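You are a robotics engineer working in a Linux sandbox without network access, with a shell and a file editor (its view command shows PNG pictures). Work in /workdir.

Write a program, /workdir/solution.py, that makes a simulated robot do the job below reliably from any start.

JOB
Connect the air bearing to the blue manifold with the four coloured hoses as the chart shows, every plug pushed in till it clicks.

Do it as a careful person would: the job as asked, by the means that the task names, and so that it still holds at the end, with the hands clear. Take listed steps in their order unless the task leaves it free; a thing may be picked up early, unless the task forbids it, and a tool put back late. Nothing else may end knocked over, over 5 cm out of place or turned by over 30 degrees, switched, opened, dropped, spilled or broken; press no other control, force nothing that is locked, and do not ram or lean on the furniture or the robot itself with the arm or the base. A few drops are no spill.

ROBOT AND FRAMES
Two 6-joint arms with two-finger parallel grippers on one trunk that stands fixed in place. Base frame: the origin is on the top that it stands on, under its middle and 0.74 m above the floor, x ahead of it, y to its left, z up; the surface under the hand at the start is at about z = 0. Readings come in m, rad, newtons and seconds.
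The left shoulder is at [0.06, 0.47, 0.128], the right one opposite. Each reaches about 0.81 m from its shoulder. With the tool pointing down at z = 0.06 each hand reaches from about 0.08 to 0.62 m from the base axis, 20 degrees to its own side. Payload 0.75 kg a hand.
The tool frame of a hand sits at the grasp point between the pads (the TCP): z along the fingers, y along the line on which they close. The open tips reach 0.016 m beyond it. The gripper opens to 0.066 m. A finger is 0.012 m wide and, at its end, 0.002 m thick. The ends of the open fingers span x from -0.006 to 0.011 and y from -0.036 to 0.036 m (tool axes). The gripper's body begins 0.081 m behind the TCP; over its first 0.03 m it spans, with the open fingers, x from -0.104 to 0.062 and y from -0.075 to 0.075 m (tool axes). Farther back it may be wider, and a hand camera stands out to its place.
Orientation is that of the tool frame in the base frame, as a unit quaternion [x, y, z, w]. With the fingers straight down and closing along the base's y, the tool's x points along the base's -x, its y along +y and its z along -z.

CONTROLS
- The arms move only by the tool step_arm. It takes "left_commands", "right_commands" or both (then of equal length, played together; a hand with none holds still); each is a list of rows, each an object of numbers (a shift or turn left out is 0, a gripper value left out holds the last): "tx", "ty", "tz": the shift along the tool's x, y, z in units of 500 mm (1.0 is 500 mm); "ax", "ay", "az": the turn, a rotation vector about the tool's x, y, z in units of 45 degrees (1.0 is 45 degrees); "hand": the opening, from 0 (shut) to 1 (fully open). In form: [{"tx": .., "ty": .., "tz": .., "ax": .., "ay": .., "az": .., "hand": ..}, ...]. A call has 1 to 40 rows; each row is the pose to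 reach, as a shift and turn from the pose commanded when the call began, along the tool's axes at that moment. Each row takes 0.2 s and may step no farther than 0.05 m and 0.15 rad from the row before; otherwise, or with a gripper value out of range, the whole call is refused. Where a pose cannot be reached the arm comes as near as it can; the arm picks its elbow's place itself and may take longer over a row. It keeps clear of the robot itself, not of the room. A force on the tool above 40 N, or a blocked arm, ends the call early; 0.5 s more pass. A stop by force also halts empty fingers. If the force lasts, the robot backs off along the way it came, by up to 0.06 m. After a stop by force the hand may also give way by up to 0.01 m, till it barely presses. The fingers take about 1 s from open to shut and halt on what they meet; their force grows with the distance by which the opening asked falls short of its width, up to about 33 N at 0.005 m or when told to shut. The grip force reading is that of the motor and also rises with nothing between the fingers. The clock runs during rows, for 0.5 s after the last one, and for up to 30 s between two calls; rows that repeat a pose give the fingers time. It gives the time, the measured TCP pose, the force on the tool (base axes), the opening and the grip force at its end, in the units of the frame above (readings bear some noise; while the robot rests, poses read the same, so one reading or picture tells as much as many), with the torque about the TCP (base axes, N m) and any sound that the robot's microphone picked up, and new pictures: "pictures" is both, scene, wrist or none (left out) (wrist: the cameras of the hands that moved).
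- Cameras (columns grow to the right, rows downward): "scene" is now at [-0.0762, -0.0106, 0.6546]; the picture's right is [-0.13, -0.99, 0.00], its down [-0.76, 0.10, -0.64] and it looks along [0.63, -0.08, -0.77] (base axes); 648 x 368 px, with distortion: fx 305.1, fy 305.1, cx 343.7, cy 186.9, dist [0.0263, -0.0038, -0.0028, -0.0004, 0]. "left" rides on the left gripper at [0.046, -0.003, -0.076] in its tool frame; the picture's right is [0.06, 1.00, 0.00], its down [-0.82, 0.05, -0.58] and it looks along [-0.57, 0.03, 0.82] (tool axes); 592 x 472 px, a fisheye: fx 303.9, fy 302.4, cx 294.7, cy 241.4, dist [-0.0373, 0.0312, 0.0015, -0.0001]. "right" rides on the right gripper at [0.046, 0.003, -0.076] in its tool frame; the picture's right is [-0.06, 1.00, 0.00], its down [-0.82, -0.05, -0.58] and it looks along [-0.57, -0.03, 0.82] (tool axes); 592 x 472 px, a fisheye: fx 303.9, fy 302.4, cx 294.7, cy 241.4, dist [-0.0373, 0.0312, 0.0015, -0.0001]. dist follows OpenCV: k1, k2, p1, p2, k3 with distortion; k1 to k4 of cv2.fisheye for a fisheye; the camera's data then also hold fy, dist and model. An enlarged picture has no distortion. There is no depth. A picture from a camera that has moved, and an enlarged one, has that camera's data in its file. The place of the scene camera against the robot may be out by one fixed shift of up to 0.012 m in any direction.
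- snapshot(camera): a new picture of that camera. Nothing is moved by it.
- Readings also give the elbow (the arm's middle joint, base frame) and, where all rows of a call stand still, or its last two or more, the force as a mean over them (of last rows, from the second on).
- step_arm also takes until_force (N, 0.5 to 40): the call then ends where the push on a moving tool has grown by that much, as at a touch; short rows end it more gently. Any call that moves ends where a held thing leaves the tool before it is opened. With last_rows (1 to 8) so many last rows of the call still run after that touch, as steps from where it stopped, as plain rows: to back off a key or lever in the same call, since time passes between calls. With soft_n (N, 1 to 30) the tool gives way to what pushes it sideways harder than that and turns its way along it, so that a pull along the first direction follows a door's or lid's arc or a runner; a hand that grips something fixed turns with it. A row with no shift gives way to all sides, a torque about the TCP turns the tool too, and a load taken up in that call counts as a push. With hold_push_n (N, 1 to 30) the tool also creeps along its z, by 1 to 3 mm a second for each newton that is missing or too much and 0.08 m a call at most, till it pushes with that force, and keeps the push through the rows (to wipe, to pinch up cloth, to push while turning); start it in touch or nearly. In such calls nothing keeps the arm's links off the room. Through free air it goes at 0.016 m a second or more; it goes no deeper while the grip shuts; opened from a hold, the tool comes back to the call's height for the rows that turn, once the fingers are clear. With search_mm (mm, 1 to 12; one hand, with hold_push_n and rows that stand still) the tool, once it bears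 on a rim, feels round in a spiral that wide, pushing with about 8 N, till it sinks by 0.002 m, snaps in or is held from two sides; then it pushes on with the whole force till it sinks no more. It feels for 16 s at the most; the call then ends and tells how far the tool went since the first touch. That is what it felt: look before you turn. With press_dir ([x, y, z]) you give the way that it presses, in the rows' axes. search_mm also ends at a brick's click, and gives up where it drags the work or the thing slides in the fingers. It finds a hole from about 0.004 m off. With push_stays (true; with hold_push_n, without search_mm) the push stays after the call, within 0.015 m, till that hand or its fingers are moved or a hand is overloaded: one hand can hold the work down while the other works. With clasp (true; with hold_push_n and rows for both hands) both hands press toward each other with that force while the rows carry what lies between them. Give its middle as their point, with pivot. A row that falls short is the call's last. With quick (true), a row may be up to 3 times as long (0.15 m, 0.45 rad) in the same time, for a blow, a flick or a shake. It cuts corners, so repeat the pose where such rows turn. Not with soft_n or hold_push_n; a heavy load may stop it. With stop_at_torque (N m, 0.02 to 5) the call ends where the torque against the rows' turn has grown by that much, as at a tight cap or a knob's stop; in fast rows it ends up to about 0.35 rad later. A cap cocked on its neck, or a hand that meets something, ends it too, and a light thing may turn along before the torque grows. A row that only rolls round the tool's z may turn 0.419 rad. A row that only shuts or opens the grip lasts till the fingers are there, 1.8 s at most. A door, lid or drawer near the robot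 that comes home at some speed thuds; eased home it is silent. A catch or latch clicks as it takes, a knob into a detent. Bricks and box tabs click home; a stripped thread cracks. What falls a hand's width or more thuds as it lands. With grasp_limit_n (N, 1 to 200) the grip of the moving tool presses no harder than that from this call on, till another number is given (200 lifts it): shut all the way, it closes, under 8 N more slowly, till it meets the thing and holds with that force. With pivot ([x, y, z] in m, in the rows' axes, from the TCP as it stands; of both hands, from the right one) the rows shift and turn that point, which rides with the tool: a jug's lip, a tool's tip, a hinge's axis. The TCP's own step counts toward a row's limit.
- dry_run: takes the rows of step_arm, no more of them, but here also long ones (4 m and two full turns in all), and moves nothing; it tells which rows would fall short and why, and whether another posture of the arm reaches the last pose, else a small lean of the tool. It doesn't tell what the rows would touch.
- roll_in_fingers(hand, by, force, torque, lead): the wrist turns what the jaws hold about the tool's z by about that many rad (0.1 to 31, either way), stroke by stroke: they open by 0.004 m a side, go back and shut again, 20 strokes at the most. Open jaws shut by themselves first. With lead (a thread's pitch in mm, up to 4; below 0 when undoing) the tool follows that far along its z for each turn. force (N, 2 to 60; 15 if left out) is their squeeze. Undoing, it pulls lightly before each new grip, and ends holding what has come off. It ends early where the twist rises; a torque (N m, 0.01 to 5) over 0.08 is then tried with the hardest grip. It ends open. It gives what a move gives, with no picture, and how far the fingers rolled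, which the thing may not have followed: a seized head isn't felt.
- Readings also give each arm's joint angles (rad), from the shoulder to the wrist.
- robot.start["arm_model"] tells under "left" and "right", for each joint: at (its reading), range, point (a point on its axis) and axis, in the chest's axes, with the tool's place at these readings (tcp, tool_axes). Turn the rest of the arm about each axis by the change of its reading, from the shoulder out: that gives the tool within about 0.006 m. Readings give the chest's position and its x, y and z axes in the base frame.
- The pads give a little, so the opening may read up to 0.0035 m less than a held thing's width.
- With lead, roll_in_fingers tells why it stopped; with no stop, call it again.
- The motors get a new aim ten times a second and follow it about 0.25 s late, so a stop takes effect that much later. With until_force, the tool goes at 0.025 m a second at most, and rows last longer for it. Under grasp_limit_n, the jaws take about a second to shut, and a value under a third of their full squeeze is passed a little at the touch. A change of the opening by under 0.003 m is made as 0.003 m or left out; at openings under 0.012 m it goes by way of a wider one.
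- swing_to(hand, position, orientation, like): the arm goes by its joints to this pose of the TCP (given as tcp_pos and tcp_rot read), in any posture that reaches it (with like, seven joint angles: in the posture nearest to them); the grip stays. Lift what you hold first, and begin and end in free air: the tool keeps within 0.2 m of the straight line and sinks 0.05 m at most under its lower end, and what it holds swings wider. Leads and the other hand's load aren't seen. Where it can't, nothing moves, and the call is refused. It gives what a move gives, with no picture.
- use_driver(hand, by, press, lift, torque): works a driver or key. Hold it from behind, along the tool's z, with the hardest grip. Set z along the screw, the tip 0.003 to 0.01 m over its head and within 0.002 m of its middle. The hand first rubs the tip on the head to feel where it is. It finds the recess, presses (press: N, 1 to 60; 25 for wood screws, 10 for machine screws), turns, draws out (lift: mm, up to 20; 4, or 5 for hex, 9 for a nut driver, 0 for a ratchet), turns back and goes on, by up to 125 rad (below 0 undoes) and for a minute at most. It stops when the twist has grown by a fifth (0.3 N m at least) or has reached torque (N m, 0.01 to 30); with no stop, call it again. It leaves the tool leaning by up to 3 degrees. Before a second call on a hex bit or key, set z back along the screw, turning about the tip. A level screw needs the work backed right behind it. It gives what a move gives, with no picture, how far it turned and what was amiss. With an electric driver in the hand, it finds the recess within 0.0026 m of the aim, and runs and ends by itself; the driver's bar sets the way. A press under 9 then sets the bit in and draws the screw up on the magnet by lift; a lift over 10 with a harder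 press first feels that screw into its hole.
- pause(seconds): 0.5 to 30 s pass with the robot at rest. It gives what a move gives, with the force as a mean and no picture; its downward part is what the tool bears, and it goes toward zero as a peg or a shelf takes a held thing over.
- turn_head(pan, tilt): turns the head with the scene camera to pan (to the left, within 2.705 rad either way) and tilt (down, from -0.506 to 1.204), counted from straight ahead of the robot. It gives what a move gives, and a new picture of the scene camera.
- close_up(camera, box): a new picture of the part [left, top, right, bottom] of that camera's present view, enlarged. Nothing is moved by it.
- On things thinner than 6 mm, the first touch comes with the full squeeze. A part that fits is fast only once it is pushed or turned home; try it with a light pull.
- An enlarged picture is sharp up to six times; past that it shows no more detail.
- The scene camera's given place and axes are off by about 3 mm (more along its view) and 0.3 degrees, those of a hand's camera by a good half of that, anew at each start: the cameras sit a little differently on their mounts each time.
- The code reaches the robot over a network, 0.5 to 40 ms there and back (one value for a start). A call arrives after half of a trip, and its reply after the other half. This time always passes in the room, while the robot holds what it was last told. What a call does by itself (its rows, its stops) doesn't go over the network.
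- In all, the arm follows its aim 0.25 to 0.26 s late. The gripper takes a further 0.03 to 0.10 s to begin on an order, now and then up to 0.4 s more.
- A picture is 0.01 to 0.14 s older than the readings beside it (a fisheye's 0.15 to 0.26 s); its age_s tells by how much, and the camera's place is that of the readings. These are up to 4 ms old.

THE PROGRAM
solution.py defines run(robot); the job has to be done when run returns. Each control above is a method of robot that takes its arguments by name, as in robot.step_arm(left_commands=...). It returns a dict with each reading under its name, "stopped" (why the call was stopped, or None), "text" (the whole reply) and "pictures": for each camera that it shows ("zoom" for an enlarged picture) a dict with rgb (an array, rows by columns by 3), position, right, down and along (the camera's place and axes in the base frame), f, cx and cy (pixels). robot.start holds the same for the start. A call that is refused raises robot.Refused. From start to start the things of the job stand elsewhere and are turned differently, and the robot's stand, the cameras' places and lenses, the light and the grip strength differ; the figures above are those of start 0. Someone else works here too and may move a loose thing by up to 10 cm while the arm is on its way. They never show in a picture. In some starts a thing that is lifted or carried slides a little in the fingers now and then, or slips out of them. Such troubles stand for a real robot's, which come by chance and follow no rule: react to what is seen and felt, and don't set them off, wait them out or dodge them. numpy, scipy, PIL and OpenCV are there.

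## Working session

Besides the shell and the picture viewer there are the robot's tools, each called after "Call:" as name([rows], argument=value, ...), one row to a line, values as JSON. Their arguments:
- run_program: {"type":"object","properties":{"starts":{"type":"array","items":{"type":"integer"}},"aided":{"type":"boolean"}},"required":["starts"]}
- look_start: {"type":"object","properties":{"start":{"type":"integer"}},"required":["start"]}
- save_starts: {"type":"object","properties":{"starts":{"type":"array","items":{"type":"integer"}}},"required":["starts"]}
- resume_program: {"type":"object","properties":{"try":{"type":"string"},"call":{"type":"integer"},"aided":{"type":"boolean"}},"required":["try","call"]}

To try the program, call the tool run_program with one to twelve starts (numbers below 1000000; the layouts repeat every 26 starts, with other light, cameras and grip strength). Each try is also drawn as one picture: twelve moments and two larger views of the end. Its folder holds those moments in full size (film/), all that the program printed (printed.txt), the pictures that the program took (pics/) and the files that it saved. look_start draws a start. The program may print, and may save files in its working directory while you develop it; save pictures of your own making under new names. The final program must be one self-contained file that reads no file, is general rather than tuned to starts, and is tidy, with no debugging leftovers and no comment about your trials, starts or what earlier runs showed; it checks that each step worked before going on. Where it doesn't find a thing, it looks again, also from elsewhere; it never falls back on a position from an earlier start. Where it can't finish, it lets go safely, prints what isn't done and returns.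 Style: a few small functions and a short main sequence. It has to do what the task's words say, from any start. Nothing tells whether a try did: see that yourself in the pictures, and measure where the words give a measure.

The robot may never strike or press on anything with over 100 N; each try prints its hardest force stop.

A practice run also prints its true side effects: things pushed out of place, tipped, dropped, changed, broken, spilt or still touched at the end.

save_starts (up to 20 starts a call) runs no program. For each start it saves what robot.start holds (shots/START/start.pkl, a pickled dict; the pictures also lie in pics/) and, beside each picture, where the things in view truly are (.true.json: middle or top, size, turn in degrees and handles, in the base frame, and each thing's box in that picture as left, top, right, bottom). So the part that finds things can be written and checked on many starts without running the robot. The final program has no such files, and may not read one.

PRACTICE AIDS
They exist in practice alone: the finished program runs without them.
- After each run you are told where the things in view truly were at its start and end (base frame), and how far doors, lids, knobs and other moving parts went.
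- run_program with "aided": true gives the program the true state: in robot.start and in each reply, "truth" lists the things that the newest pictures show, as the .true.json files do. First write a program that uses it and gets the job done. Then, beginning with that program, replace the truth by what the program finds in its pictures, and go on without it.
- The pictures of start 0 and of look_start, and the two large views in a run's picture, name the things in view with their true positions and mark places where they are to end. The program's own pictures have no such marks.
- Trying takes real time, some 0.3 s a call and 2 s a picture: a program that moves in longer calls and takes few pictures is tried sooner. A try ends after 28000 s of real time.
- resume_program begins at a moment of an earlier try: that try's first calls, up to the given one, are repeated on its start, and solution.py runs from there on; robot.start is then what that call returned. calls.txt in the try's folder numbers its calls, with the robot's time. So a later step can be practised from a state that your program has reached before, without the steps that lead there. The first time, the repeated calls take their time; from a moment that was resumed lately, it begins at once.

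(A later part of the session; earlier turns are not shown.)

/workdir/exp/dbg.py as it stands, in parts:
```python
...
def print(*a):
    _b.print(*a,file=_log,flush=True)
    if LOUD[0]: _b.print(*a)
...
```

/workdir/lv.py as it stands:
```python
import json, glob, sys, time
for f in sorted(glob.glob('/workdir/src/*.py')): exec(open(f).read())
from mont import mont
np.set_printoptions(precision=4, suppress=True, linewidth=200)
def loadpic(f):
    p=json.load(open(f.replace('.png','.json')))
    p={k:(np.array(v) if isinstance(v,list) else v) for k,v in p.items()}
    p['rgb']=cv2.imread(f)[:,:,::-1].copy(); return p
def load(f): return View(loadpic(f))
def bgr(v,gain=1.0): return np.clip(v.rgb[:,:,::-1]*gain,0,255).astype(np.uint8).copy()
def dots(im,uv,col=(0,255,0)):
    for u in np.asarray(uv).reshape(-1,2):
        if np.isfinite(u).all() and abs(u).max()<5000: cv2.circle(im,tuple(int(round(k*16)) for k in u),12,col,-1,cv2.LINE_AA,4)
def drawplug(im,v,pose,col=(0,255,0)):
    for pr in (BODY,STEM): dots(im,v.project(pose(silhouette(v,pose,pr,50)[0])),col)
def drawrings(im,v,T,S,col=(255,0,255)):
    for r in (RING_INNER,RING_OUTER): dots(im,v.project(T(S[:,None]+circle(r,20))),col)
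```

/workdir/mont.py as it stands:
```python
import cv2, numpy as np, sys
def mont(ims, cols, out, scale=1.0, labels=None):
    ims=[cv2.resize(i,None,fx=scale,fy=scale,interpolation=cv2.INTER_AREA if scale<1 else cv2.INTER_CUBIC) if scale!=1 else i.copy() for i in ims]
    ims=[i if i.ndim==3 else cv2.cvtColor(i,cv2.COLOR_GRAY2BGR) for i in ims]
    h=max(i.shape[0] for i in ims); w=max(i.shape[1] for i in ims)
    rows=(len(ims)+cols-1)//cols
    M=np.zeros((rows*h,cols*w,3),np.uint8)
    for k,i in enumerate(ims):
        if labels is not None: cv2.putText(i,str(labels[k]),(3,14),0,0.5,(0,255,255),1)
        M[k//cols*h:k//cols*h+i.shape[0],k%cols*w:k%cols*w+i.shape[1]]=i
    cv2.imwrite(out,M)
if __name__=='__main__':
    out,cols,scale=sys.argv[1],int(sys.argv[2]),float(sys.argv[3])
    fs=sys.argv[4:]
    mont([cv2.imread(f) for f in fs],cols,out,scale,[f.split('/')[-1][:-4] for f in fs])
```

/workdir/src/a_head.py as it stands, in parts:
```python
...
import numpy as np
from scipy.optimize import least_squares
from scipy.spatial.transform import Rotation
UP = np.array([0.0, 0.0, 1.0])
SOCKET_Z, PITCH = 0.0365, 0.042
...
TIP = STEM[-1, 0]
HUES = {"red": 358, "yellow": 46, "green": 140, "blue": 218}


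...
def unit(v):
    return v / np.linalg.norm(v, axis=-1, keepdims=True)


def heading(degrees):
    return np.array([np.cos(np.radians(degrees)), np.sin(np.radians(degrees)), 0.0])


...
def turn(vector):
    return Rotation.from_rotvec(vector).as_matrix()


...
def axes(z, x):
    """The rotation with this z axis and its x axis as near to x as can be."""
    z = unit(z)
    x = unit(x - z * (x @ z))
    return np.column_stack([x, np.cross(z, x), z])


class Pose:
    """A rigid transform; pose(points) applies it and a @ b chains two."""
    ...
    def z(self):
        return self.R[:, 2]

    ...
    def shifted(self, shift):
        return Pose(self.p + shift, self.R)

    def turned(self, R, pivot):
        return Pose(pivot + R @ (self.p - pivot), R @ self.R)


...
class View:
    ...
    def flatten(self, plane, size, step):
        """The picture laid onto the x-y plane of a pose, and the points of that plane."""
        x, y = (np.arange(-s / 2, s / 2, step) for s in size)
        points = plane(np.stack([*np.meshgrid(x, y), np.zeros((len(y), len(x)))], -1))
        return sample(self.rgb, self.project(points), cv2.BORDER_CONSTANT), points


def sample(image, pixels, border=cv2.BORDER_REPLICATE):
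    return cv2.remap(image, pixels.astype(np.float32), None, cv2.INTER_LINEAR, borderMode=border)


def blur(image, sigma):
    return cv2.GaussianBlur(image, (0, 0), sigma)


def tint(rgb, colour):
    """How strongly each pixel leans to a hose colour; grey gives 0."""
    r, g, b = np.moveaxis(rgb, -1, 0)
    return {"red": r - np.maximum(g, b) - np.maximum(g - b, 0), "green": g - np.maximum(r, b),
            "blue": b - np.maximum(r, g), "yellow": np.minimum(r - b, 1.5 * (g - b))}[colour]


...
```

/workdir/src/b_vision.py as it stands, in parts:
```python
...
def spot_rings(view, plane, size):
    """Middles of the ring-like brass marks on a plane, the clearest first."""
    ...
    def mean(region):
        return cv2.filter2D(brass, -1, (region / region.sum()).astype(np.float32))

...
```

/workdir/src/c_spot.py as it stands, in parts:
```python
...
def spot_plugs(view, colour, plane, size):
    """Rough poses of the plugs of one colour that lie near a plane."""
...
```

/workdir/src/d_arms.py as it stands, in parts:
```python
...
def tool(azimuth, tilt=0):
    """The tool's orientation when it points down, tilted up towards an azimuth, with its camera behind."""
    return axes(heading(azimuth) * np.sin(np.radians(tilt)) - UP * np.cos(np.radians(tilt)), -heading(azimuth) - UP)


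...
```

View /workdir/tmp/m.png

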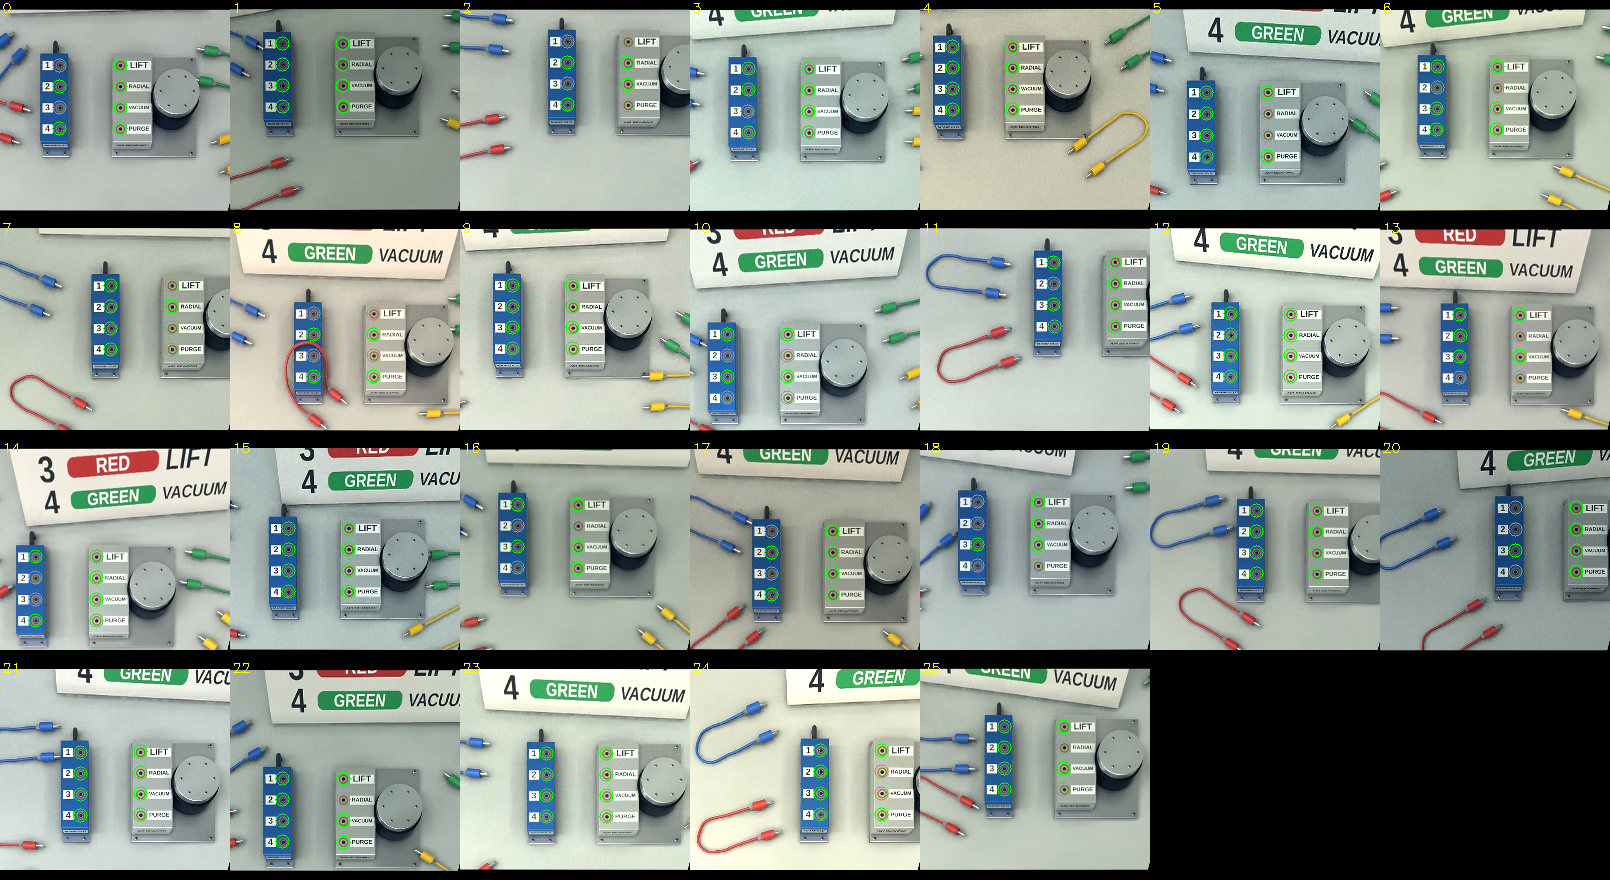

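```bash
cd /workdir && cat > t7.py <<'EOF'
from lv import *
import pickle
out=[]
for s in range(26):
    v=load(f'survey/{s}/003_zoom.png')
    pts=spot_rings(v,Pose([0.3,-0.03,SOCKET_Z]),(0.44,0.46))
    n=len(pts); pts=pts[:8]; pts=pts[np.argsort(-pts[:,1])]
    rows=np.array([r[np.argsort(-r[:,0])] for r in (pts[:4],pts[4:])])
    pitch=np.linalg.norm(rows[:,0]-rows[:,3],axis=1).mean()/3
    ch=[t for t in json.load(open(glob.glob(f'shots/{s}/pics/*scene.true.json')[0])) if 'chart' in str(t)] if 0 else None
    print(s,n,rows[0,0,:2],(rows[0]-rows[1]).mean(0)[:2]*1000,round(pitch*1000,2),np.round(np.degrees(np.arctan2(*(rows[:,0]-rows[:,3]).T[1::-1])),1)); out.append(rows)
np.save('tmp/sockets.npy',out)
print(open(glob.glob('shots/15/pics/*scene.true.json')[0]).read()[-400:])
st=pickle.load(open('shots/0/start.pkl','rb')); print(st['arm_model']['left'])
EOF
python3 t7.py
```

```text
0 8 [0.3901 0.0809] [  0.  121.1] 42.47 [0. 0.]
1 8 [0.4328 0.0949] [ -0.35 120.4 ] 42.12 [0. 0.]
2 8 [ 0.4377 -0.015 ] [  0.525 120.4  ] 42.35 [0. 0.]
3 8 [0.3831 0.0837] [  0.35  121.625] 42.58 [-0.3  0. ]
4 8 [0.4258 0.1355] [ -0.175 120.4  ] 41.88 [0. 0.]
5 8 [0.3355 0.0872] [ -0.525 122.325] 42.93 [0.3 0. ]
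6 8 [0.3873 0.0858] [  0.7 120.4] 42.0 [-0.3 -0.3]
7 8 [ 0.3887 -0.022 ] [ -0.35 121.8 ] 42.58 [0. 0.]
8 8 [0.3327 0.0333] [ -0.175 120.4  ] 42.12 [0. 0.]
9 8 [0.3894 0.0956] [  0.525 121.1  ] 42.23 [0. 0.]
10 8 [0.2921 0.1264] [ -0.175 121.275] 42.47 [0.3 0. ]
11 8 [ 0.4356 -0.0675] [ -0.7  122.15] 42.7 [0.3 0.3]
12 8 [0.332  0.0389] [  0.525 119.7  ] 41.88 [-0.3 -0.3]
13 8 [0.3306 0.0403] [  0.175 119.7  ] 41.88 [0. 0.]
14 8 [0.2865 0.1292] [ -0.175 121.8  ] 42.47 [0. 0.]
15 8 [0.3432 0.0837] [ -0.35  120.925] 42.23 [0.  0.3]
16 8 [0.3908 0.0851] [  0.525 120.925] 42.12 [ 0.  -0.3]
17 8 [0.3383 0.0368] [  0.175 121.45 ] 42.47 [0.3 0. ]
18 8 [0.3964 0.0851] [  0.35  121.275] 42.47 [ 0.  -0.3]
19 8 [ 0.3789 -0.0129] [  0.35 120.75] 42.12 [-0.3  0. ]
20 8 [ 0.3845 -0.0703] [  0.175 121.275] 42.58 [0.  0.3]
21 8 [0.3362 0.0396] [  0.   120.05] 42.0 [0.3 0.3]
22 8 [0.283  0.0949] [  0.175 121.1  ] 42.23 [0. 0.]
23 8 [0.3334 0.0277] [ -0.35 120.4 ] 42.12 [0. 0.]
24 8 [ 0.3397 -0.0612] [  0.35  121.975] 42.82 [ 0.  -0.3]
25 8 [0.3873 0.0319] [  0.    119.875] 42.0 [0. 0.]
t_top_z": [0.0, 0.016], "box": [414, 185, 433, 192]}, {"name": "green hose plug", "centre": [0.298, -0.216, 0.008], "size": [0.016, 0.016, 0.051], "yaw": 137.0, "tilt": 90, "foot_top_z": [0.0, 0.016], "box": [413, 166, 428, 172]}, {"name": "hose chart", "centre": [0.505, -0.105, 0.133], "size": [0.42, 0.193, 0.265], "yaw": -89.0, "tilt": 0, "foot_top_z": [0.0, 0.265], "box": [308, 26, 466, 141]}]}
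{'at': [0.9636, 0.6161, 0.0, 0.64752, 0.00087, 1.89578, 0.95609], 'range': [[-3.05433, 3.05433], [-1.81514, 1.22173], [0.0, 0.0], [0.03491, 3.10669], [-3.05433, 3.05433], [-1.8326, 2.19911], [-3.05433, 3.05433]], 'point': [[0.06, 0.47, -0.048], [0.06, 0.47, 0.0], [0.06, 0.47, 0.0], [0.1867, 0.2877, 0.2105], [0.2954, 0.1312, 0.2709], [0.3498, 0.0529, 0.3012], [0.3487, 0.0544, 0.1964]], 'axis': [[0.0, 0.0, -1.0], [0.8212, 0.5706, 0.0], [0.0, 0.0, 0.0], [0.8212, 0.5706, 0.0], [-0.5439, 0.7828, -0.3024], [0.8213, 0.5704, -0.0008], [0.0108, -0.0141, 0.9998]], 'slides': [False, False, False, False, False, False, False], 'tcp': [0.3478, 0.0557, 0.1015], 'tool_axes': [[-0.9999, 0.0068, 0.0101], [0.0069, 0.9999, 0.0141], [-0.01, 0.0141, -0.9999]]}
```

```bash
cd /workdir && cat > kin.py <<'EOF'
from lv import *
import pickle
st=pickle.load(open('/workdir/shots/0/start.pkl','rb'))
def fk(h,q):
    m=st['arm_model'][h]; T=Pose()
    for i in range(7):
        a=np.array(m['axis'][i]); 
        if np.linalg.norm(a)<.5: continue
        T=T@Pose().turned(turn(a*(q[i]-m['at'][i])),np.array(m['point'][i]))
    return (T@Pose(m['tcp'],np.array(m['tool_axes']).T)).shifted([0,0,0.128])
def ik(h,P,q0):
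    def res(q):
        F=fk(h,q); return np.r_[(F.p-P.p)*5,Rotation.from_matrix(F.R@P.R.T).as_rotvec(),q[2]]
    r=least_squares(res,q0,method='lm'); return r.x,np.linalg.norm(r.fun)
def path(h,poses,q0=None):
    q=np.array(st['arm_model'][h]['at']) if q0 is None else q0; out=[]; A=fk(h,q); Q=[]
    for B in poses:
        w=Rotation.from_matrix(A.R.T@B.R).as_rotvec()
        for f in np.linspace(0,1,6)[1:]:
            q,e=ik(h,Pose(A.p+(B.p-A.p)*f,A.R@turn(w*f)),q); Q.append(q)
        out.append((q,e)); A=B
    return out,np.array(Q)
EOF
cat > t8.py <<'EOF'
from kin import *
for h,s,ys in (('left',1,(0.135,0.035,-0.07)),('right',-1,(-0.19,-0.085,0.015))):
  for y in ys:
    for x in (0.16,0.3,0.44):
        line=f'{h} x{x} y{y} armaz {np.degrees(np.arctan2(y-0.47*s,x-0.06)):.0f}: '
        for az in (90,105):
            o,Q=path(h,[Pose([0.25,0.06*s,0.3],tool(-90*s,60)),Pose([x,y,0.27],tool(-az*s,50)),Pose([x,y,0.06],tool(-az*s,50))])
            line+=f' az{az} hi {np.round(o[1][0][4:],2)} lo {np.round(o[2][0][4:],2)} e{o[2][1]:.2f} |'
        print(line)
EOF
python3 t8.py
```

```text
left x0.16 y0.135 armaz -73:  az90 hi [ 0.56  0.77 -0.76] lo [ 2.    0.42 -2.38] e0.00 | az105 hi [ 0.79  1.01 -1.18] lo [ 1.56  0.64 -2.25] e0.00 |
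left x0.3 y0.135 armaz -54:  az90 hi [ 0.81  1.01 -1.21] lo [ 1.45  0.66 -2.13] e0.00 | az105 hi [ 0.87  1.25 -1.44] lo [ 1.22  0.88 -2.13] e0.00 |
left x0.44 y0.135 armaz -41:  az90 hi [ 0.83  1.21 -1.3 ] lo [ 1.15  0.86 -1.91] e0.00 | az105 hi [ 0.86  1.47 -1.45] lo [ 1.01  1.1  -1.95] e0.00 |
left x0.16 y0.035 armaz -77:  az90 hi [ 0.43  0.66 -0.58] lo [ 2.03  0.29 -2.27] e0.00 | az105 hi [ 0.72  0.86 -1.03] lo [ 1.56  0.53 -2.07] e0.00 |
left x0.3 y0.035 armaz -61:  az90 hi [ 0.7   0.88 -1.  ] lo [ 1.43  0.52 -1.91] e0.00 | az105 hi [ 0.82  1.13 -1.25] lo [ 1.22  0.78 -1.92] e0.00 |
left x0.44 y0.035 armaz -49:  az90 hi [ 0.74  1.14 -1.08] lo [ 1.1   0.76 -1.67] e0.00 | az105 hi [ 0.82  1.43 -1.22] lo [ 1.    1.04 -1.74] e0.00 |
left x0.16 y-0.07 armaz -80:  az90 hi [ 0.31  0.68 -0.41] lo [ 1.5   0.19 -1.66] e0.00 | az105 hi [ 0.61  0.85 -0.85] lo [ 1.31  0.47 -1.7 ] e0.00 |
left x0.3 y-0.07 armaz -66:  az90 hi [ 0.55  0.88 -0.75] lo [ 1.16  0.46 -1.5 ] e0.00 | az105 hi [ 0.71  1.12 -1.02] lo [ 1.08  0.73 -1.61] e0.00 |
left x0.44 y-0.07 armaz -55:  az90 hi [ 0.58  1.37 -0.7 ] lo [ 0.9   0.75 -1.31] e0.00 | az105 hi [ 0.74  1.44 -0.93] lo [ 0.88  1.07 -1.41] e0.00 |
right x0.16 y-0.19 armaz 70:  az90 hi [ 0.64  0.92 -0.89] lo [ 1.82  0.51 -2.32] e0.00 | az105 hi [ 0.82  1.16 -1.28] lo [ 1.46  0.74 -2.29] e0.00 |
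right x0.3 y-0.19 armaz 49:  az90 hi [ 0.85  1.13 -1.33] lo [ 1.39  0.76 -2.21] e0.00 | az105 hi [ 0.88  1.36 -1.55] lo [ 1.17  0.96 -2.22] e0.00 |
right x0.44 y-0.19 armaz 36:  az90 hi [ 0.86  1.29 -1.41] lo [ 1.14  0.93 -2.01] e0.00 | az105 hi [ 0.87  1.53 -1.55] lo [ 0.99  1.16 -2.05] e0.00 |
right x0.16 y-0.085 armaz 75:  az90 hi [ 0.49  0.7  -0.66] lo [ 2.07  0.35 -2.36] e0.00 | az105 hi [ 0.76  0.92 -1.1 ] lo [ 1.59  0.58 -2.18] e0.00 |
right x0.3 y-0.085 armaz 58:  az90 hi [ 0.76  0.93 -1.11] lo [ 1.47  0.59 -2.04] e0.00 | az105 hi [ 0.85  1.17 -1.35] lo [ 1.24  0.82 -2.03] e0.00 |
right x0.44 y-0.085 armaz 45:  az90 hi [ 0.79  1.16 -1.19] lo [ 1.14  0.8  -1.8 ] e0.00 | az105 hi [ 0.85  1.43 -1.34] lo [ 1.01  1.06 -1.85] e0.00 |
right x0.16 y0.015 armaz 78:  az90 hi [ 0.37  0.65 -0.49] lo [ 1.88  0.23 -2.08] e0.00 | az105 hi [ 0.67  0.84 -0.95] lo [ 1.47  0.49 -1.92] e0.00 |
right x0.3 y0.015 armaz 64:  az90 hi [ 0.63  0.86 -0.88] lo [ 1.33  0.48 -1.74] e0.00 | az105 hi [ 0.77  1.11 -1.15] lo [ 1.17  0.74 -1.79] e0.00 |
right x0.44 y0.015 armaz 52:  az90 hi [ 0.68  1.16 -0.95] lo [ 1.02  0.74 -1.52] e0.00 | az105 hi [ 0.78  1.51 -1.03] lo [ 0.96  1.03 -1.6 ] e0.00 |
```

```bash
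cd /workdir && cat > t9.py <<'EOF'
from lv import *
tot=0;miss=[];errs=[];fp=[]
for s in range(26):
    T=json.load(open(glob.glob(f'shots/{s}/pics/*scene.true.json')[0])); T=T if isinstance(T,list) else [v for v in T.values() if isinstance(v,list)][0]
    for c in ('blue','red','green','yellow'):
        left=c in('blue','red'); v=load(f'survey/{s}/00{4 if left else 5}_zoom.png')
        found=spot_plugs(v,c,Pose([0.3,0.25 if left else -0.35,0.008]),(0.6,0.6))
        tr=[t for t in T if t['name']==c+' hose plug']
        used=set()
        for t in tr:
            tot+=1; d=[np.linalg.norm(p(UP*0.0045)-t['centre']) for p in found]
            if not d or min(d)>0.02: miss.append((s,c,t['centre'][:2])); continue
            k=int(np.argmin(d)); used.add(k); p=found[k]; az=np.degrees(np.arctan2(p.z[1],p.z[0]))
            e=(az-t['yaw']-90+90)%180-90; errs.append((d[k]*1000,e))
            if (p.z[1]>0)==left or abs(e)>10: print('dir',s,c,round(az),round(e))
        fp+=[(s,c,p.p[:2].round(2)) for k,p in enumerate(found) if k not in used]
print(tot,'miss',miss); print(np.percentile(np.abs(errs),[50,90,100],axis=0)); print(len(fp),fp[:40])
EOF
python3 t9.py
```

```text
dir 0 blue -38 16
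dir 0 green 83 12
dir 1 green 92 10
dir 1 green 94 15
dir 2 green 94 16
dir 3 green 107 13
dir 4 green 126 11
dir 4 yellow 129 31
dir 6 blue -66 14
dir 6 green 88 16
dir 7 green 106 35
dir 7 green 108 15
dir 7 yellow 89 11
dir 8 red -130 -12
dir 8 green 92 11
dir 9 yellow 94 -13
dir 10 blue 62 0
dir 10 green 109 11
dir 11 green 86 12
dir 11 green 86 15
dir 12 blue -75 13
dir 13 green 94 14
dir 15 green 94 47
dir 16 green 123 11
dir 17 blue 61 -3
dir 17 green 67 10
dir 18 red 148 61
dir 18 green 104 18
dir 19 blue 104 12
dir 19 green 104 13
dir 20 blue -64 15
dir 20 yellow 88 10
dir 21 blue -90 10
dir 22 blue -57 16
dir 22 yellow 57 -11
dir 23 blue -97 10
dir 23 green 108 12
dir 24 blue -62 17
dir 24 green 83 13
dir 24 green 85 13
dir 25 green 131 13
208 miss [(1, 'blue', [0.457, 0.15]), (18, 'red', [0.193, 0.226])]
[[ 6.7876  4.7106]
 [12.6435 12.6378]
 [17.8881 61.1593]]
34 [(0, 'green', array([ 0.58, -0.06])), (1, 'blue', array([0.46, 0.17])), (2, 'green', array([ 0.59, -0.27])), (2, 'green', array([ 0.59, -0.13])), (3, 'green', array([ 0.54, -0.05])), (6, 'green', array([ 0.53, -0.05])), (8, 'blue', array([0.28, 0.05])), (8, 'red', array([ 0.55, -0.04])), (8, 'red', array([ 0.55, -0.02])), (9, 'red', array([0.6, 0.1])), (9, 'green', array([ 0.55, -0.06])), (10, 'green', array([ 0.47, -0.06])), (11, 'blue', array([ 0.3 , -0.04])), (11, 'blue', array([ 0.35, -0.04])), (11, 'blue', array([ 0.39, -0.04])), (11, 'blue', array([ 0.44, -0.04])), (11, 'blue', array([ 0.48, -0.04])), (13, 'yellow', array([ 0.59, -0.05])), (14, 'red', array([ 0.5 , -0.05])), (17, 'yellow', array([ 0.  , -0.28])), (19, 'red', array([ 0.59, -0.03])), (20, 'blue', array([ 0.25, -0.04])), (20, 'blue', array([ 0.29, -0.04])), (20, 'blue', array([ 0.34, -0.04])), (20, 'blue', array([ 0.38, -0.04])),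 (20, 'blue', array([ 0.42, -0.04])), (21, 'red', array([ 0.59, -0.03])), (24, 'blue', array([ 0.21, -0.04])), (24, 'blue', array([ 0.25, -0.04])), (24, 'blue', array([ 0.29, -0.04])), (24, 'blue', array([ 0.34, -0.04])), (24, 'blue', array([ 0.38, -0.04])), (24, 'yellow', array([ 0.26, -0.52])), (25, 'red', array([0.6 , 0.09]))]
```

```bash
cd /workdir && cat > src/c_spot.py <<'EOF'


def morph(mask, operation, width):
    return cv2.morphologyEx(mask, operation, cv2.getStructuringElement(cv2.MORPH_ELLIPSE, (width, width)))


def hose_mask(flat, colour):
    """The pixels of a hose's colour in a picture of 1 px/mm, without wide things such as the manifold."""
    smooth = blur(flat, 0.8)
    mask = (tint(smooth, colour) > 0.22 * smooth.max(2) + 4).astype(np.uint8)
    square = np.ones((43, 43), np.uint8)
    wide = cv2.morphologyEx(morph(mask, cv2.MORPH_CLOSE, 27), cv2.MORPH_OPEN, square)
    return mask & ~morph(wide, cv2.MORPH_DILATE, 13)


def spot_plugs(view, colour, plane, size):
    """Rough poses of the plugs of one colour that lie near a plane: thick blobs with a hose at one end."""
    flat, points = view.flatten(plane, size, 0.001)
    mask = hose_mask(flat, colour)
    count, labels = cv2.connectedComponents(morph(mask, cv2.MORPH_OPEN, 11))
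    plugs = []
    for label in range(1, count):
        blob = points[labels == label]
        middle = blob.mean(0)
        _, spread, directions = np.linalg.svd(blob - middle, full_matrices=False)
        length, width = spread[:2] * np.sqrt(12 / len(blob))
        rest = points[(mask > 0) & (labels == 0)] - middle
        distance = np.linalg.norm(rest, axis=1)
        hose = rest[(distance > 0.024) & (distance < 0.05) & (np.abs(rest @ directions[0]) > 0.8 * distance)]
        pull = unit(hose).sum(0)
        if 0.015 < length < 0.05 and width < 0.026 and np.linalg.norm(pull) > 25:
            plugs.append(Pose(middle, axes(-unit(pull), plane.z)))
    return plugs
EOF
python3 t9.py
```

```text
dir 0 blue -42 12
dir 2 blue -95 15
dir 3 blue -96 14
dir 4 blue -80 16
dir 4 yellow 126 28
dir 5 blue -103 14
dir 6 blue -65 15
dir 7 blue -110 15
dir 7 green 97 26
dir 8 blue -114 14
dir 8 red -147 -29
dir 9 blue -89 15
dir 9 yellow 92 -15
dir 10 blue -116 13
dir 11 blue -97 15
dir 12 blue -73 15
dir 13 blue -87 15
dir 14 blue -93 16
dir 15 blue -105 15
dir 15 green 93 46
dir 16 blue -119 14
dir 17 blue -113 14
dir 19 blue -74 14
dir 20 blue -65 14
dir 21 blue -86 14
dir 22 blue -58 15
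dir 22 yellow 58 -10
dir 23 blue -93 14
dir 24 blue -64 15
dir 25 blue -89 14
208 miss [(18, 'red', [0.193, 0.226]), (18, 'red', [0.219, 0.217])]
[[ 6.7341  2.5426]
 [12.1661 14.1233]
 [18.0458 45.7808]]
7 [(9, 'red', array([0.6, 0.1])), (17, 'yellow', array([ 0.  , -0.28])), (20, 'blue', array([ 0.29, -0.04])), (20, 'blue', array([ 0.34, -0.04])), (20, 'blue', array([ 0.38, -0.04])), (24, 'yellow', array([ 0.26, -0.52])), (25, 'red', array([0.6 , 0.09]))]
```

```bash
cd /workdir && cat > t10.py <<'EOF'
from lv import *
tiles=[]
for s,n,c,p in ((18,4,'red',(0.25,0.26)),(17,5,'yellow',(0.08,-0.25)),(24,5,'yellow',(0.24,-0.45)),(8,4,'red',(0.2,0.03)),(5,5,'green',(0.26,-0.3))):
    v=load(f'survey/{s}/00{n}_zoom.png'); pl=Pose([*p,0.008],np.array([[0,-1,0],[-1,0,0],[0,0,-1.]]))
    flat,P=v.flatten(pl,(0.26,0.26),0.001); m=hose_mask(flat,c)
    tiles.append(np.vstack([np.clip(flat[:,:,::-1]*1.4,0,255).astype(np.uint8),cv2.cvtColor(m*120+morph(m,cv2.MORPH_OPEN,11)*120,cv2.COLOR_GRAY2BGR)]))
cv2.imwrite('tmp/m.png',np.hstack(tiles))
EOF
python3 t10.py
```

```text
(no output)
```

View /workdir/tmp/m.png

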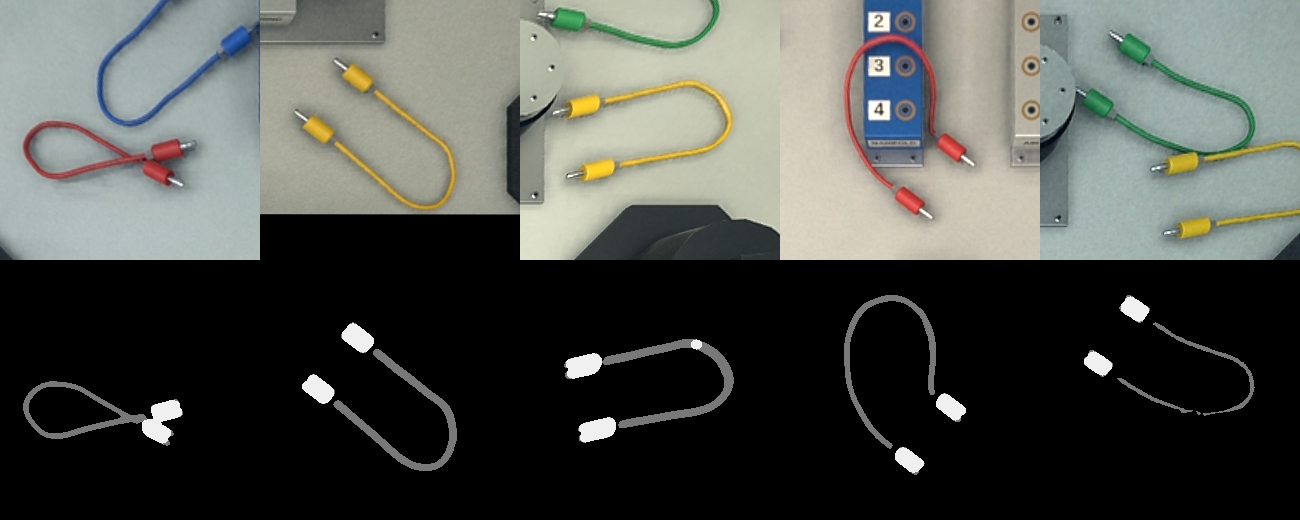

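```bash
cd /workdir && cat > src/c_spot.py <<'EOF'


def morph(mask, operation, width):
    return cv2.morphologyEx(mask, operation, cv2.getStructuringElement(cv2.MORPH_ELLIPSE, (width, width)))


def hose_mask(flat, colour):
    """The pixels of a hose's colour in a picture of 1 px/mm, without wide things such as the manifold."""
    smooth = blur(flat, 0.8)
    tinted = tint(smooth, colour)
    mask = ((tinted > 0.17 * smooth.max(2) + 3) & (tinted > 0.45 * morph(tinted, cv2.MORPH_DILATE, 7))).astype(np.uint8)
    wide = cv2.morphologyEx(morph(mask, cv2.MORPH_CLOSE, 27), cv2.MORPH_OPEN, np.ones((43, 43), np.uint8))
    return mask & ~morph(wide, cv2.MORPH_DILATE, 13)


def spot_plugs(view, colour, plane, size):
    """Rough poses of the plugs of one colour near a plane: stubs with a hose at one end, the clearest first."""
    flat, points = view.flatten(plane, size, 0.001)
    mask = hose_mask(flat, colour)
    thick = np.argwhere(morph(mask, cv2.MORPH_ERODE, 9)[::2, ::2]) * 2
    thick = thick[::len(thick) // 1500 + 1]
    offsets = np.mgrid[-42:43:2, -42:43:2].reshape(2, -1).T
    patches = np.pad(mask, 42)[tuple(np.moveaxis(thick[:, None] + offsets + 42, -1, 0))]
    directions = np.array([heading(degrees) for degrees in range(0, 360, 6)])
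    u, v = offsets @ directions[:, 1::-1].T, np.abs(offsets @ (directions[:, :2] * [1, -1]).T)
    regions = [(1.0, (np.abs(u) < 14) & (v < 8)), (0.8, (u < -22) & (u > -40) & (v < 6)),
               (-0.6, (np.abs(u) < 16) & (v > 11) & (v < 16)), (-0.6, (u > 17) & (u < 32) & (v < 10)),
               (-0.4, (u < -16) & (u > -22) & (v < 10))]
    scores = patches @ sum(weight * region / region.sum(0) for weight, region in regions)
    plugs = []
    for k in np.argsort(-scores.max(1)):
        middle = points[tuple(thick[k])]
        if scores[k].max() > 0.7 and all(np.linalg.norm(middle - plug.p) > 0.019 for plug in plugs):
            plugs.append(Pose(middle, axes(plane.R @ directions[scores[k].argmax()], plane.z)))
            plugs[-1].score = scores[k].max()
    return plugs
EOF
sed -i "s/errs.append((d\[k\]\*1000,e))/errs.append((d[k]*1000,e,p.score))/; s/p.p\[:2\].round(2))/p.p[:2].round(2),round(p.score,2))/; s/abs(e)>10/abs(e)>17/; s/\[50,90,100\]/[0,3,50,90,100]/" t9.py; time python3 t9.py
```

```text
dir 2 blue -90 20
dir 3 blue -90 20
dir 4 yellow 126 28
dir 7 green 96 25
dir 8 red -138 -20
dir 14 blue -90 19
dir 15 blue -102 18
dir 15 green 90 43
dir 17 blue -108 19
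dir 18 red -114 -35
208 miss []
[[ 0.5     0.      1.1919]
 [ 2.1265  0.      1.2228]
 [ 7.1521  4.      1.3557]
 [12.5234 13.3     1.4368]
 [18.3175 43.      1.4739]]
95 [(3, 'red', array([0.59, 0.11]), np.float64(1.41)), (3, 'red', array([ 0.6 , -0.04]), np.float64(1.14)), (3, 'red', array([0.59, 0.08]), np.float64(1.07)), (3, 'red', array([ 0.59, -0.01]), np.float64(0.97)), (3, 'red', array([0.59, 0.06]), np.float64(0.97)), (5, 'green', array([ 0.46, -0.12]), np.float64(1.11)), (5, 'green', array([ 0.49, -0.13]), np.float64(1.06)), (5, 'green', array([ 0.49, -0.1 ]), np.float64(0.87)), (5, 'green', array([ 0.46, -0.1 ]), np.float64(0.83)), (5, 'green', array([ 0.47, -0.14]), np.float64(0.73)), (6, 'red', array([ 0.59, -0.04]), np.float64(0.75)), (8, 'green', array([ 0.46, -0.05]), np.float64(0.83)), (8, 'green', array([ 0.49, -0.06]), np.float64(0.81)), (8, 'green', array([ 0.49, -0.08]), np.float64(0.78)), (8, 'green', array([ 0.46, -0.08]), np.float64(0.74)), (9, 'green', array([ 0.53, -0.06]), np.float64(1.04)), (9, 'green', array([ 0.57, -0.06]), np.float64(1.04)), (10, 'green', array([ 0.47, -0.06]), np.float64(0.87)), (12, 'green', array([ 0.48, -0.09]), np.float64(1.2)), (12, 'green', array([ 0.5 , -0.09]), np.float64(1.13)), (12, 'green', array([ 0.48, -0.06]), np.float64(1.09)), (12, 'green', array([ 0.5 , -0.07]), np.float64(1.02)), (14, 'red', array([ 0.48, -0.  ]), np.float64(1.15)), (14, 'red', array([0.48, 0.05]), np.float64(1.13)), (14, 'red', array([0.5 , 0.05]), np.float64(1.11)), (14, 'red', array([0.51, 0.02]), np.float64(1.01)), (14, 'red', array([0.48, 0.02]), np.float64(0.91)), (14, 'red', array([0.5 , 0.03]), np.float64(0.74)), (14, 'green', array([ 0.43, -0.09]), np.float64(1.11)), (14, 'green', array([ 0.45, -0.1 ]), np.float64(1.03)), (14, 'green',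 array([ 0.45, -0.07]), np.float64(0.97)), (14, 'green', array([ 0.42, -0.07]), np.float64(0.96)), (15, 'green', array([ 0.46, -0.15]), np.float64(1.13)), (15, 'green', array([ 0.48, -0.15]), np.float64(1.12)), (15, 'green', array([ 0.45, -0.06]), np.float64(0.9)), (15, 'green', array([ 0.45, -0.12]), np.float64(0.85)), (15, 'green', array([ 0.48, -0.13]), np.float64(0.84)), (15, 'green', array([ 0.48, -0.07]), np.float64(0.72)), (17, 'green', array([ 0.5 , -0.06]), np.float64(0.86)), (17, 'green', array([ 0.53, -0.06]), np.float64(0.85))]
real	0m6.780s
user	0m12.631s
sys	0m0.662s
```

```bash
cd /workdir && sed -i 's/scores\[k\].max() > 0.7 /scores[k].max() > 0.95 /' src/c_spot.py && sed "s/00{4 if left else 5}_zoom/002_scene/; s/Pose(\[0.3,0.25 if left else -0.35,0.008\]),(0.6,0.6)/Pose([0.28,0,0.008]),(0.66,1.2)/; s/fp\[:40\]/fp[:12]/" t9.py > t9b.py; time python3 t9b.py
```

```text
dir 0 green 90 19
dir 2 blue 90 20
dir 2 green -96 6
dir 3 blue -90 20
dir 4 blue 90 -5
dir 4 yellow 126 28
dir 7 blue 60 5
dir 7 blue 60 -6
dir 7 green 102 31
dir 8 blue 66 3
dir 8 red -138 -20
dir 11 green -96 13
dir 12 blue 108 4
dir 14 blue 90 19
dir 14 blue 90 7
dir 15 green 90 43
dir 16 green -60 5
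dir 18 red -114 -35
dir 19 blue 108 16
dir 19 blue 108 5
dir 19 green -72 17
dir 20 blue -60 19
dir 23 blue 90 6
dir 24 blue -60 19
dir 25 blue 90 13
dir 25 blue 90 1
208 miss [(4, 'blue', [0.436, 0.23]), (6, 'blue', [0.33, 0.239]), (6, 'blue', [0.389, 0.264]), (8, 'blue', [0.3, 0.188]), (15, 'green', [0.234, -0.22]), (16, 'blue', [0.354, 0.215]), (16, 'blue', [0.409, 0.183]), (16, 'green', [0.399, -0.303]), (17, 'blue', [0.319, 0.124]), (17, 'blue', [0.377, 0.097]), (18, 'green', [0.437, -0.24]), (18, 'green', [0.501, -0.237])]
[[ 0.4804  0.      0.9521]
 [ 2.1227  0.      0.9632]
 [ 7.9435  4.      1.2775]
 [13.5618 14.      1.4902]
 [18.0528 43.      1.5964]]
307 [(0, 'blue', array([ 0.3 , -0.13]), np.float64(1.22)), (0, 'blue', array([ 0.29, -0.16]), np.float64(1.16)), (0, 'yellow', array([ 0.26, -0.4 ]), np.float64(1.1)), (0, 'yellow', array([ 0.28, -0.38]), np.float64(1.09)), (1, 'yellow', array([ 0.34, -0.32]), np.float64(1.17)), (1, 'yellow', array([ 0.28, -0.29]), np.float64(1.17)), (1, 'yellow', array([ 0.3 , -0.39]), np.float64(1.1)), (1, 'yellow', array([ 0.24, -0.37]), np.float64(1.07)), (1, 'yellow', array([ 0.27, -0.4 ]), np.float64(1.04)), (2, 'blue', array([ 0.34, -0.25]), np.float64(1.02)), (2, 'yellow', array([ 0.33, -0.46]), np.float64(1.11)), (2, 'yellow', array([ 0.32, -0.48]), np.float64(1.09))]
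real	0m12.458s
user	0m22.209s
sys	0m1.018s
```

```bash
cd /workdir && cat > src/c2_chart.py <<'EOF'


# ---------------------------------------------------------------- chart

def find_bar(view, colour):
    """The left and right ends of the chart's bar of one colour, in pixels."""
    smooth = blur(view.rgb, 1)
    mask = morph((tint(smooth, colour) > 0.17 * smooth.max(2) + 3).astype(np.uint8), cv2.MORPH_CLOSE, 5)
    bars = []
    for contour in cv2.findContours(mask, cv2.RETR_EXTERNAL, cv2.CHAIN_APPROX_NONE)[0]:
        corners = cv2.boxPoints(cv2.minAreaRect(contour))
        left, right = corners[np.argsort(corners[:, 0])].reshape(2, 2, 2)
        width, height = np.linalg.norm(right.mean(0) - left.mean(0)), np.linalg.norm(left[0] - left[1])
        if width > max(3 * height, 30) and cv2.contourArea(contour) > 0.7 * width * height:
            bars.append((width, [left.mean(0), right.mean(0)]))
    if not bars:
        raise Setback(f"the chart's {colour} row is not in view")
    return max(bars, key=lambda bar: bar[0])[1]


def lettering(patch):
    """The dark writing on a light patch, cropped and scaled so that equal words correlate."""
    grey = patch.mean(2)
    light, dark = np.percentile(grey, [85, 1])
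    _, labels = cv2.connectedComponents((grey < 0.55 * light + 0.45 * dark).astype(np.uint8))
    ink = (labels > 0) & ~np.isin(labels, np.r_[labels[0], labels[-1], labels[:, 0], labels[:, -1]])
    x, y, width, height = cv2.boundingRect(ink.astype(np.uint8))
    if not width:
        return np.zeros(48 * 12)
    word = blur(cv2.resize(grey[y:y + height, x:x + width], (48, 12), interpolation=cv2.INTER_AREA), 0.7)
    return unit(word.ravel() - word.mean())


def read_chart(chart, blocks, sockets):
    """For each hose colour, the outlet and the inlet whose labels match the words in its row of the chart."""
    bars = np.array([find_bar(chart, colour) for colour in COLOURS])
    top, bottom = bars[np.argsort(bars[:, 0, 1])[[0, -1]]]
    columns = []
    for end, (first, last), (offset, width) in ((0, (-0.42, -0.02), (0.023, 0.02)), (1, (0.02, 0.92), (-0.037, 0.05))):
        v, u = np.mgrid[-0.5:0.5:0.02, first:last:0.006][..., None]
        words = [lettering(sample(chart.rgb, bar[end] + u * (bar[1] - bar[0]) + v * (bottom - top)[end] / 3)) for bar in bars]
        labels = [lettering(blocks.flatten(Pose(socket + offset * heading(90), axes(-UP, heading(-90))), (width, 0.021), 0.0003)[0])
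                  for socket in sockets[end]]
        likeness = np.array(words) @ np.array(labels).T
        rows, matches = linear_sum_assignment(-likeness)
        if np.median(likeness[rows, matches]) < 0.5:
            raise Setback("the chart and the labels cannot be read")
        columns.append(matches.tolist())
        DEBUG.append(likeness)
    return dict(zip(COLOURS, zip(*columns)))
EOF
python3 - <<'EOF'
s=open('/workdir/src/a_head.py').read()
s=s.replace("import least_squares","import least_squares, linear_sum_assignment")
s=s.replace('HUES = {"red": 358, "yellow": 46, "green": 140, "blue": 218}\n','''COLOURS = ("red", "yellow", "blue", "green")
SIDES = {"left": 1, "right": -1}


class Setback(Exception):
    """A step did not work; the message says what was seen or felt."""
''')
open('/workdir/src/a_head.py','w').write(s)
EOF
cat > t11.py <<'EOF'
from lv import *
S=np.load('tmp/sockets.npy')
for s in range(26):
    DEBUG=[]
    try: r=read_chart(load(f'survey/{s}/006_zoom.png'),load(f'survey/{s}/003_zoom.png'),S[s])
    except Setback as e: print(s,e); continue
    ok=r=={'red':(2,0),'yellow':(1,3),'blue':(0,1),'green':(3,2)}
    print(s,ok,[(np.sort(L,1)[:,-1].round(2).tolist(),float(np.sort(L,1)[:,-2].max().round(2))) for L in DEBUG].__repr__() if not ok or s<3 else min(np.sort(L,1)[:,-1].min().round(2) for L in DEBUG))
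EOF
python3 t11.py
```

```text
Traceback (most recent call last):
  File "/workdir/t11.py", line 5, in <module>
    try: r=read_chart(load(f'survey/{s}/006_zoom.png'),load(f'survey/{s}/003_zoom.png'),S[s])
           ~~~~~~~~~~^^^^^^^^^^^^^^^^^^^^^^^^^^^^^^^^^^^^^^^^^^^^^^^^^^^^^^^^^^^^^^^^^^^^^^^^
  File "<string>", line 49, in read_chart
NameError: name 'DEBUG' is not defined
```

```bash
cd /workdir && mv src/c2_chart.py src/d_chart.py && mv src/d_arms.py src/e_arms.py && sed -i 's/    DEBUG=\[\]/    import lv; DEBUG=lv.DEBUG=[]/' t11.py && python3 t11.py | cut -c1-200
```

```text
0 True [([0.949999988079071, 0.9599999785423279, 0.9599999785423279, 0.9599999785423279], 0.6000000238418579), ([0.9700000286102295, 0.9200000166893005, 0.2199999988079071, 0.8799999952316284], 0.2000
1 True [([0.9399999976158142, 0.9700000286102295, 0.9599999785423279, 0.9700000286102295], 0.6100000143051147), ([0.9599999785423279, 0.949999988079071, 0.15000000596046448, 0.9100000262260437], 0.200
2 the chart and the labels cannot be read
3 True 0.88
4 the chart and the labels cannot be read
5 the chart and the labels cannot be read
6 True 0.16
7 True 0.17
8 True 0.67
9 the chart and the labels cannot be read
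10 True 0.11
11 the chart and the labels cannot be read
12 the chart and the labels cannot be read
13 True 0.85
14 True 0.0
15 the chart and the labels cannot be read
16 True 0.86
17 True 0.86
18 True 0.9
19 True 0.86
20 True 0.89
21 True 0.15
22 the chart and the labels cannot be read
23 True 0.27
24 the chart and the labels cannot be read
25 True 0.43
```

```bash
cd /workdir && cat > t12.py <<'EOF'
import lv
from lv import *
S=np.load('tmp/sockets.npy'); lv.DEBUG=[]
old=lv.lettering; P=[]
def L(p): P.append(p); return old(p)
lv.lettering=L
rows=[]
for s in (0,2,4,5,11):
    P.clear()
    try: read_chart(load(f'survey/{s}/006_zoom.png'),load(f'survey/{s}/003_zoom.png'),S[s])
    except Setback as e: pass
    rows.append(np.hstack([np.pad(cv2.resize(p[:,:,::-1],(130,50)),((1,1),(1,1),(0,0))) for p in P[8:16]]))
cv2.imwrite('tmp/m.png',np.clip(np.vstack(rows)*1.3,0,255).astype(np.uint8))
EOF
python3 t12.py
```

```text
(no output)
```

View /workdir/tmp/m.png

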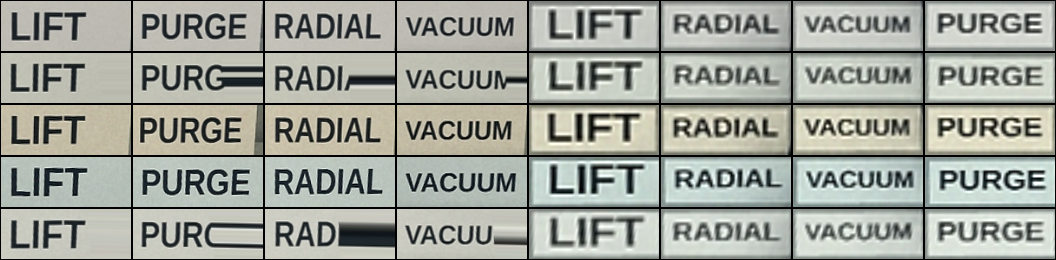

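```bash
cd /workdir && python3 - <<'EOF'
s=open('src/d_chart.py').read()
old=s[s.index("    _, labels = cv2.connectedComponents((grey"):s.index("    x, y, width, height = cv2.boundingRect")]
new='''    _, labels, boxes, _ = cv2.connectedComponentsWithStats((grey < 0.55 * light + 0.45 * dark).astype(np.uint8))
    letter = (boxes[:, 1] > 0) & (boxes[:, 1] + boxes[:, 3] < len(grey)) & (boxes[:, 3] > 0.25 * len(grey))
    letter &= (boxes[:, 0] > 0) & (boxes[:, 0] + boxes[:, 2] < grey.shape[1])
    ink = letter[labels] & (labels > 0)
'''
s=s.replace(old,new); open('src/d_chart.py','w').write(s)
EOF
sed -i 's/006_zoom/002_scene/; s/if not ok or s<3 else min(np.sort(L,1)\[:,-1\].min().round(2) for L in DEBUG)/if not ok else [(round(float(np.sort(L,1)[:,-1].min()),2),round(float(np.sort(L,1)[:,-2].max()),2)) for L in DEBUG]/' t11.py; python3 t11.py | cut -c1-200
```

```text
0 True [(0.93, 0.6), (0.89, 0.18)]
1 the chart's blue row is not in view
2 the chart and the labels cannot be read
3 True [(0.95, 0.62), (0.88, 0.21)]
4 the chart's blue row is not in view
5 the chart's green row is not in view
6 the chart's blue row is not in view
7 the chart's blue row is not in view
8 the chart's blue row is not in view
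9 True [(0.95, 0.62), (0.89, 0.22)]
10 the chart's green row is not in view
11 True [(0.96, 0.65), (0.91, 0.2)]
12 the chart's blue row is not in view
13 True [(0.97, 0.57), (0.91, 0.22)]
14 the chart's blue row is not in view
15 True [(0.92, 0.6), (0.85, 0.21)]
16 the chart's red row is not in view
17 the chart's blue row is not in view
18 the chart's green row is not in view
19 the chart's blue row is not in view
20 the chart's green row is not in view
21 True [(0.91, 0.61), (0.91, 0.18)]
22 True [(0.95, 0.62), (0.93, 0.19)]
23 the chart's blue row is not in view
24 the chart's blue row is not in view
25 the chart's blue row is not in view
```

```bash
cd /workdir && python3 - <<'EOF'
s=open('src/d_chart.py').read()
s=s.replace("""    smooth = blur(view.rgb, 1)
    mask = morph((tint(smooth, colour) > 0.17 * smooth.max(2) + 3).astype(np.uint8), cv2.MORPH_CLOSE, 5)
""","""    mask = (tint(view.rgb, colour) > 0.17 * view.rgb.max(2) + 8).astype(np.uint8)
    mask = morph(cv2.morphologyEx(morph(mask, cv2.MORPH_OPEN, 2), cv2.MORPH_CLOSE, np.ones((1, 45), np.uint8)), cv2.MORPH_OPEN, 5)
""")
open('src/d_chart.py','w').write(s)
EOF
python3 t11.py | cut -c1-200 | tr '\n' ';'; python3 mont.py tmp/m.png 2 1 survey/2/002_scene.png survey/11/002_scene.png
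```

```text
0 True [(0.96, 0.61), (0.88, 0.18)];1 True [(0.96, 0.63), (0.82, 0.22)];2 True [(0.95, 0.61), (0.89, 0.2)];3 True [(0.96, 0.6), (0.92, 0.21)];4 True [(0.97, 0.65), (0.92, 0.19)];5 True [(0.93, 0.6), (0.05, 0.2)];6 True [(0.92, 0.57), (0.86, 0.18)];7 True [(0.83, 0.61), (0.92, 0.22)];8 the chart and the labels cannot be read;9 True [(0.96, 0.59), (0.89, 0.21)];10 True [(0.0, 0.59), (0.75, 0.22)];11 True [(0.0, 0.62), (0.93, 0.21)];12 True [(0.0, 0.57), (0.89, 0.2)];13 True [(0.95, 0.59), (0.9, 0.23)];14 the chart's green row is not in view;15 True [(0.86, 0.61), (0.85, 0.21)];16 True [(0.0, 0.53), (0.86, 0.22)];17 True [(0.0, 0.58), (0.83, 0.2)];18 True [(0.91, 0.57), (0.94, 0.23)];19 True [(0.0, 0.51), (0.92, 0.22)];20 True [(0.93, 0.58), (0.86, 0.24)];21 True [(0.95, 0.63), (0.89, 0.18)];22 True [(0.94, 0.61), (0.93, 0.19)];23 True [(0.95, 0.6), (0.92, 0.19)];24 True [(0.94, 0.63), (0.88, 0.19)];25 True [(0.89, 0.54), (0.89, 0.2)];
```

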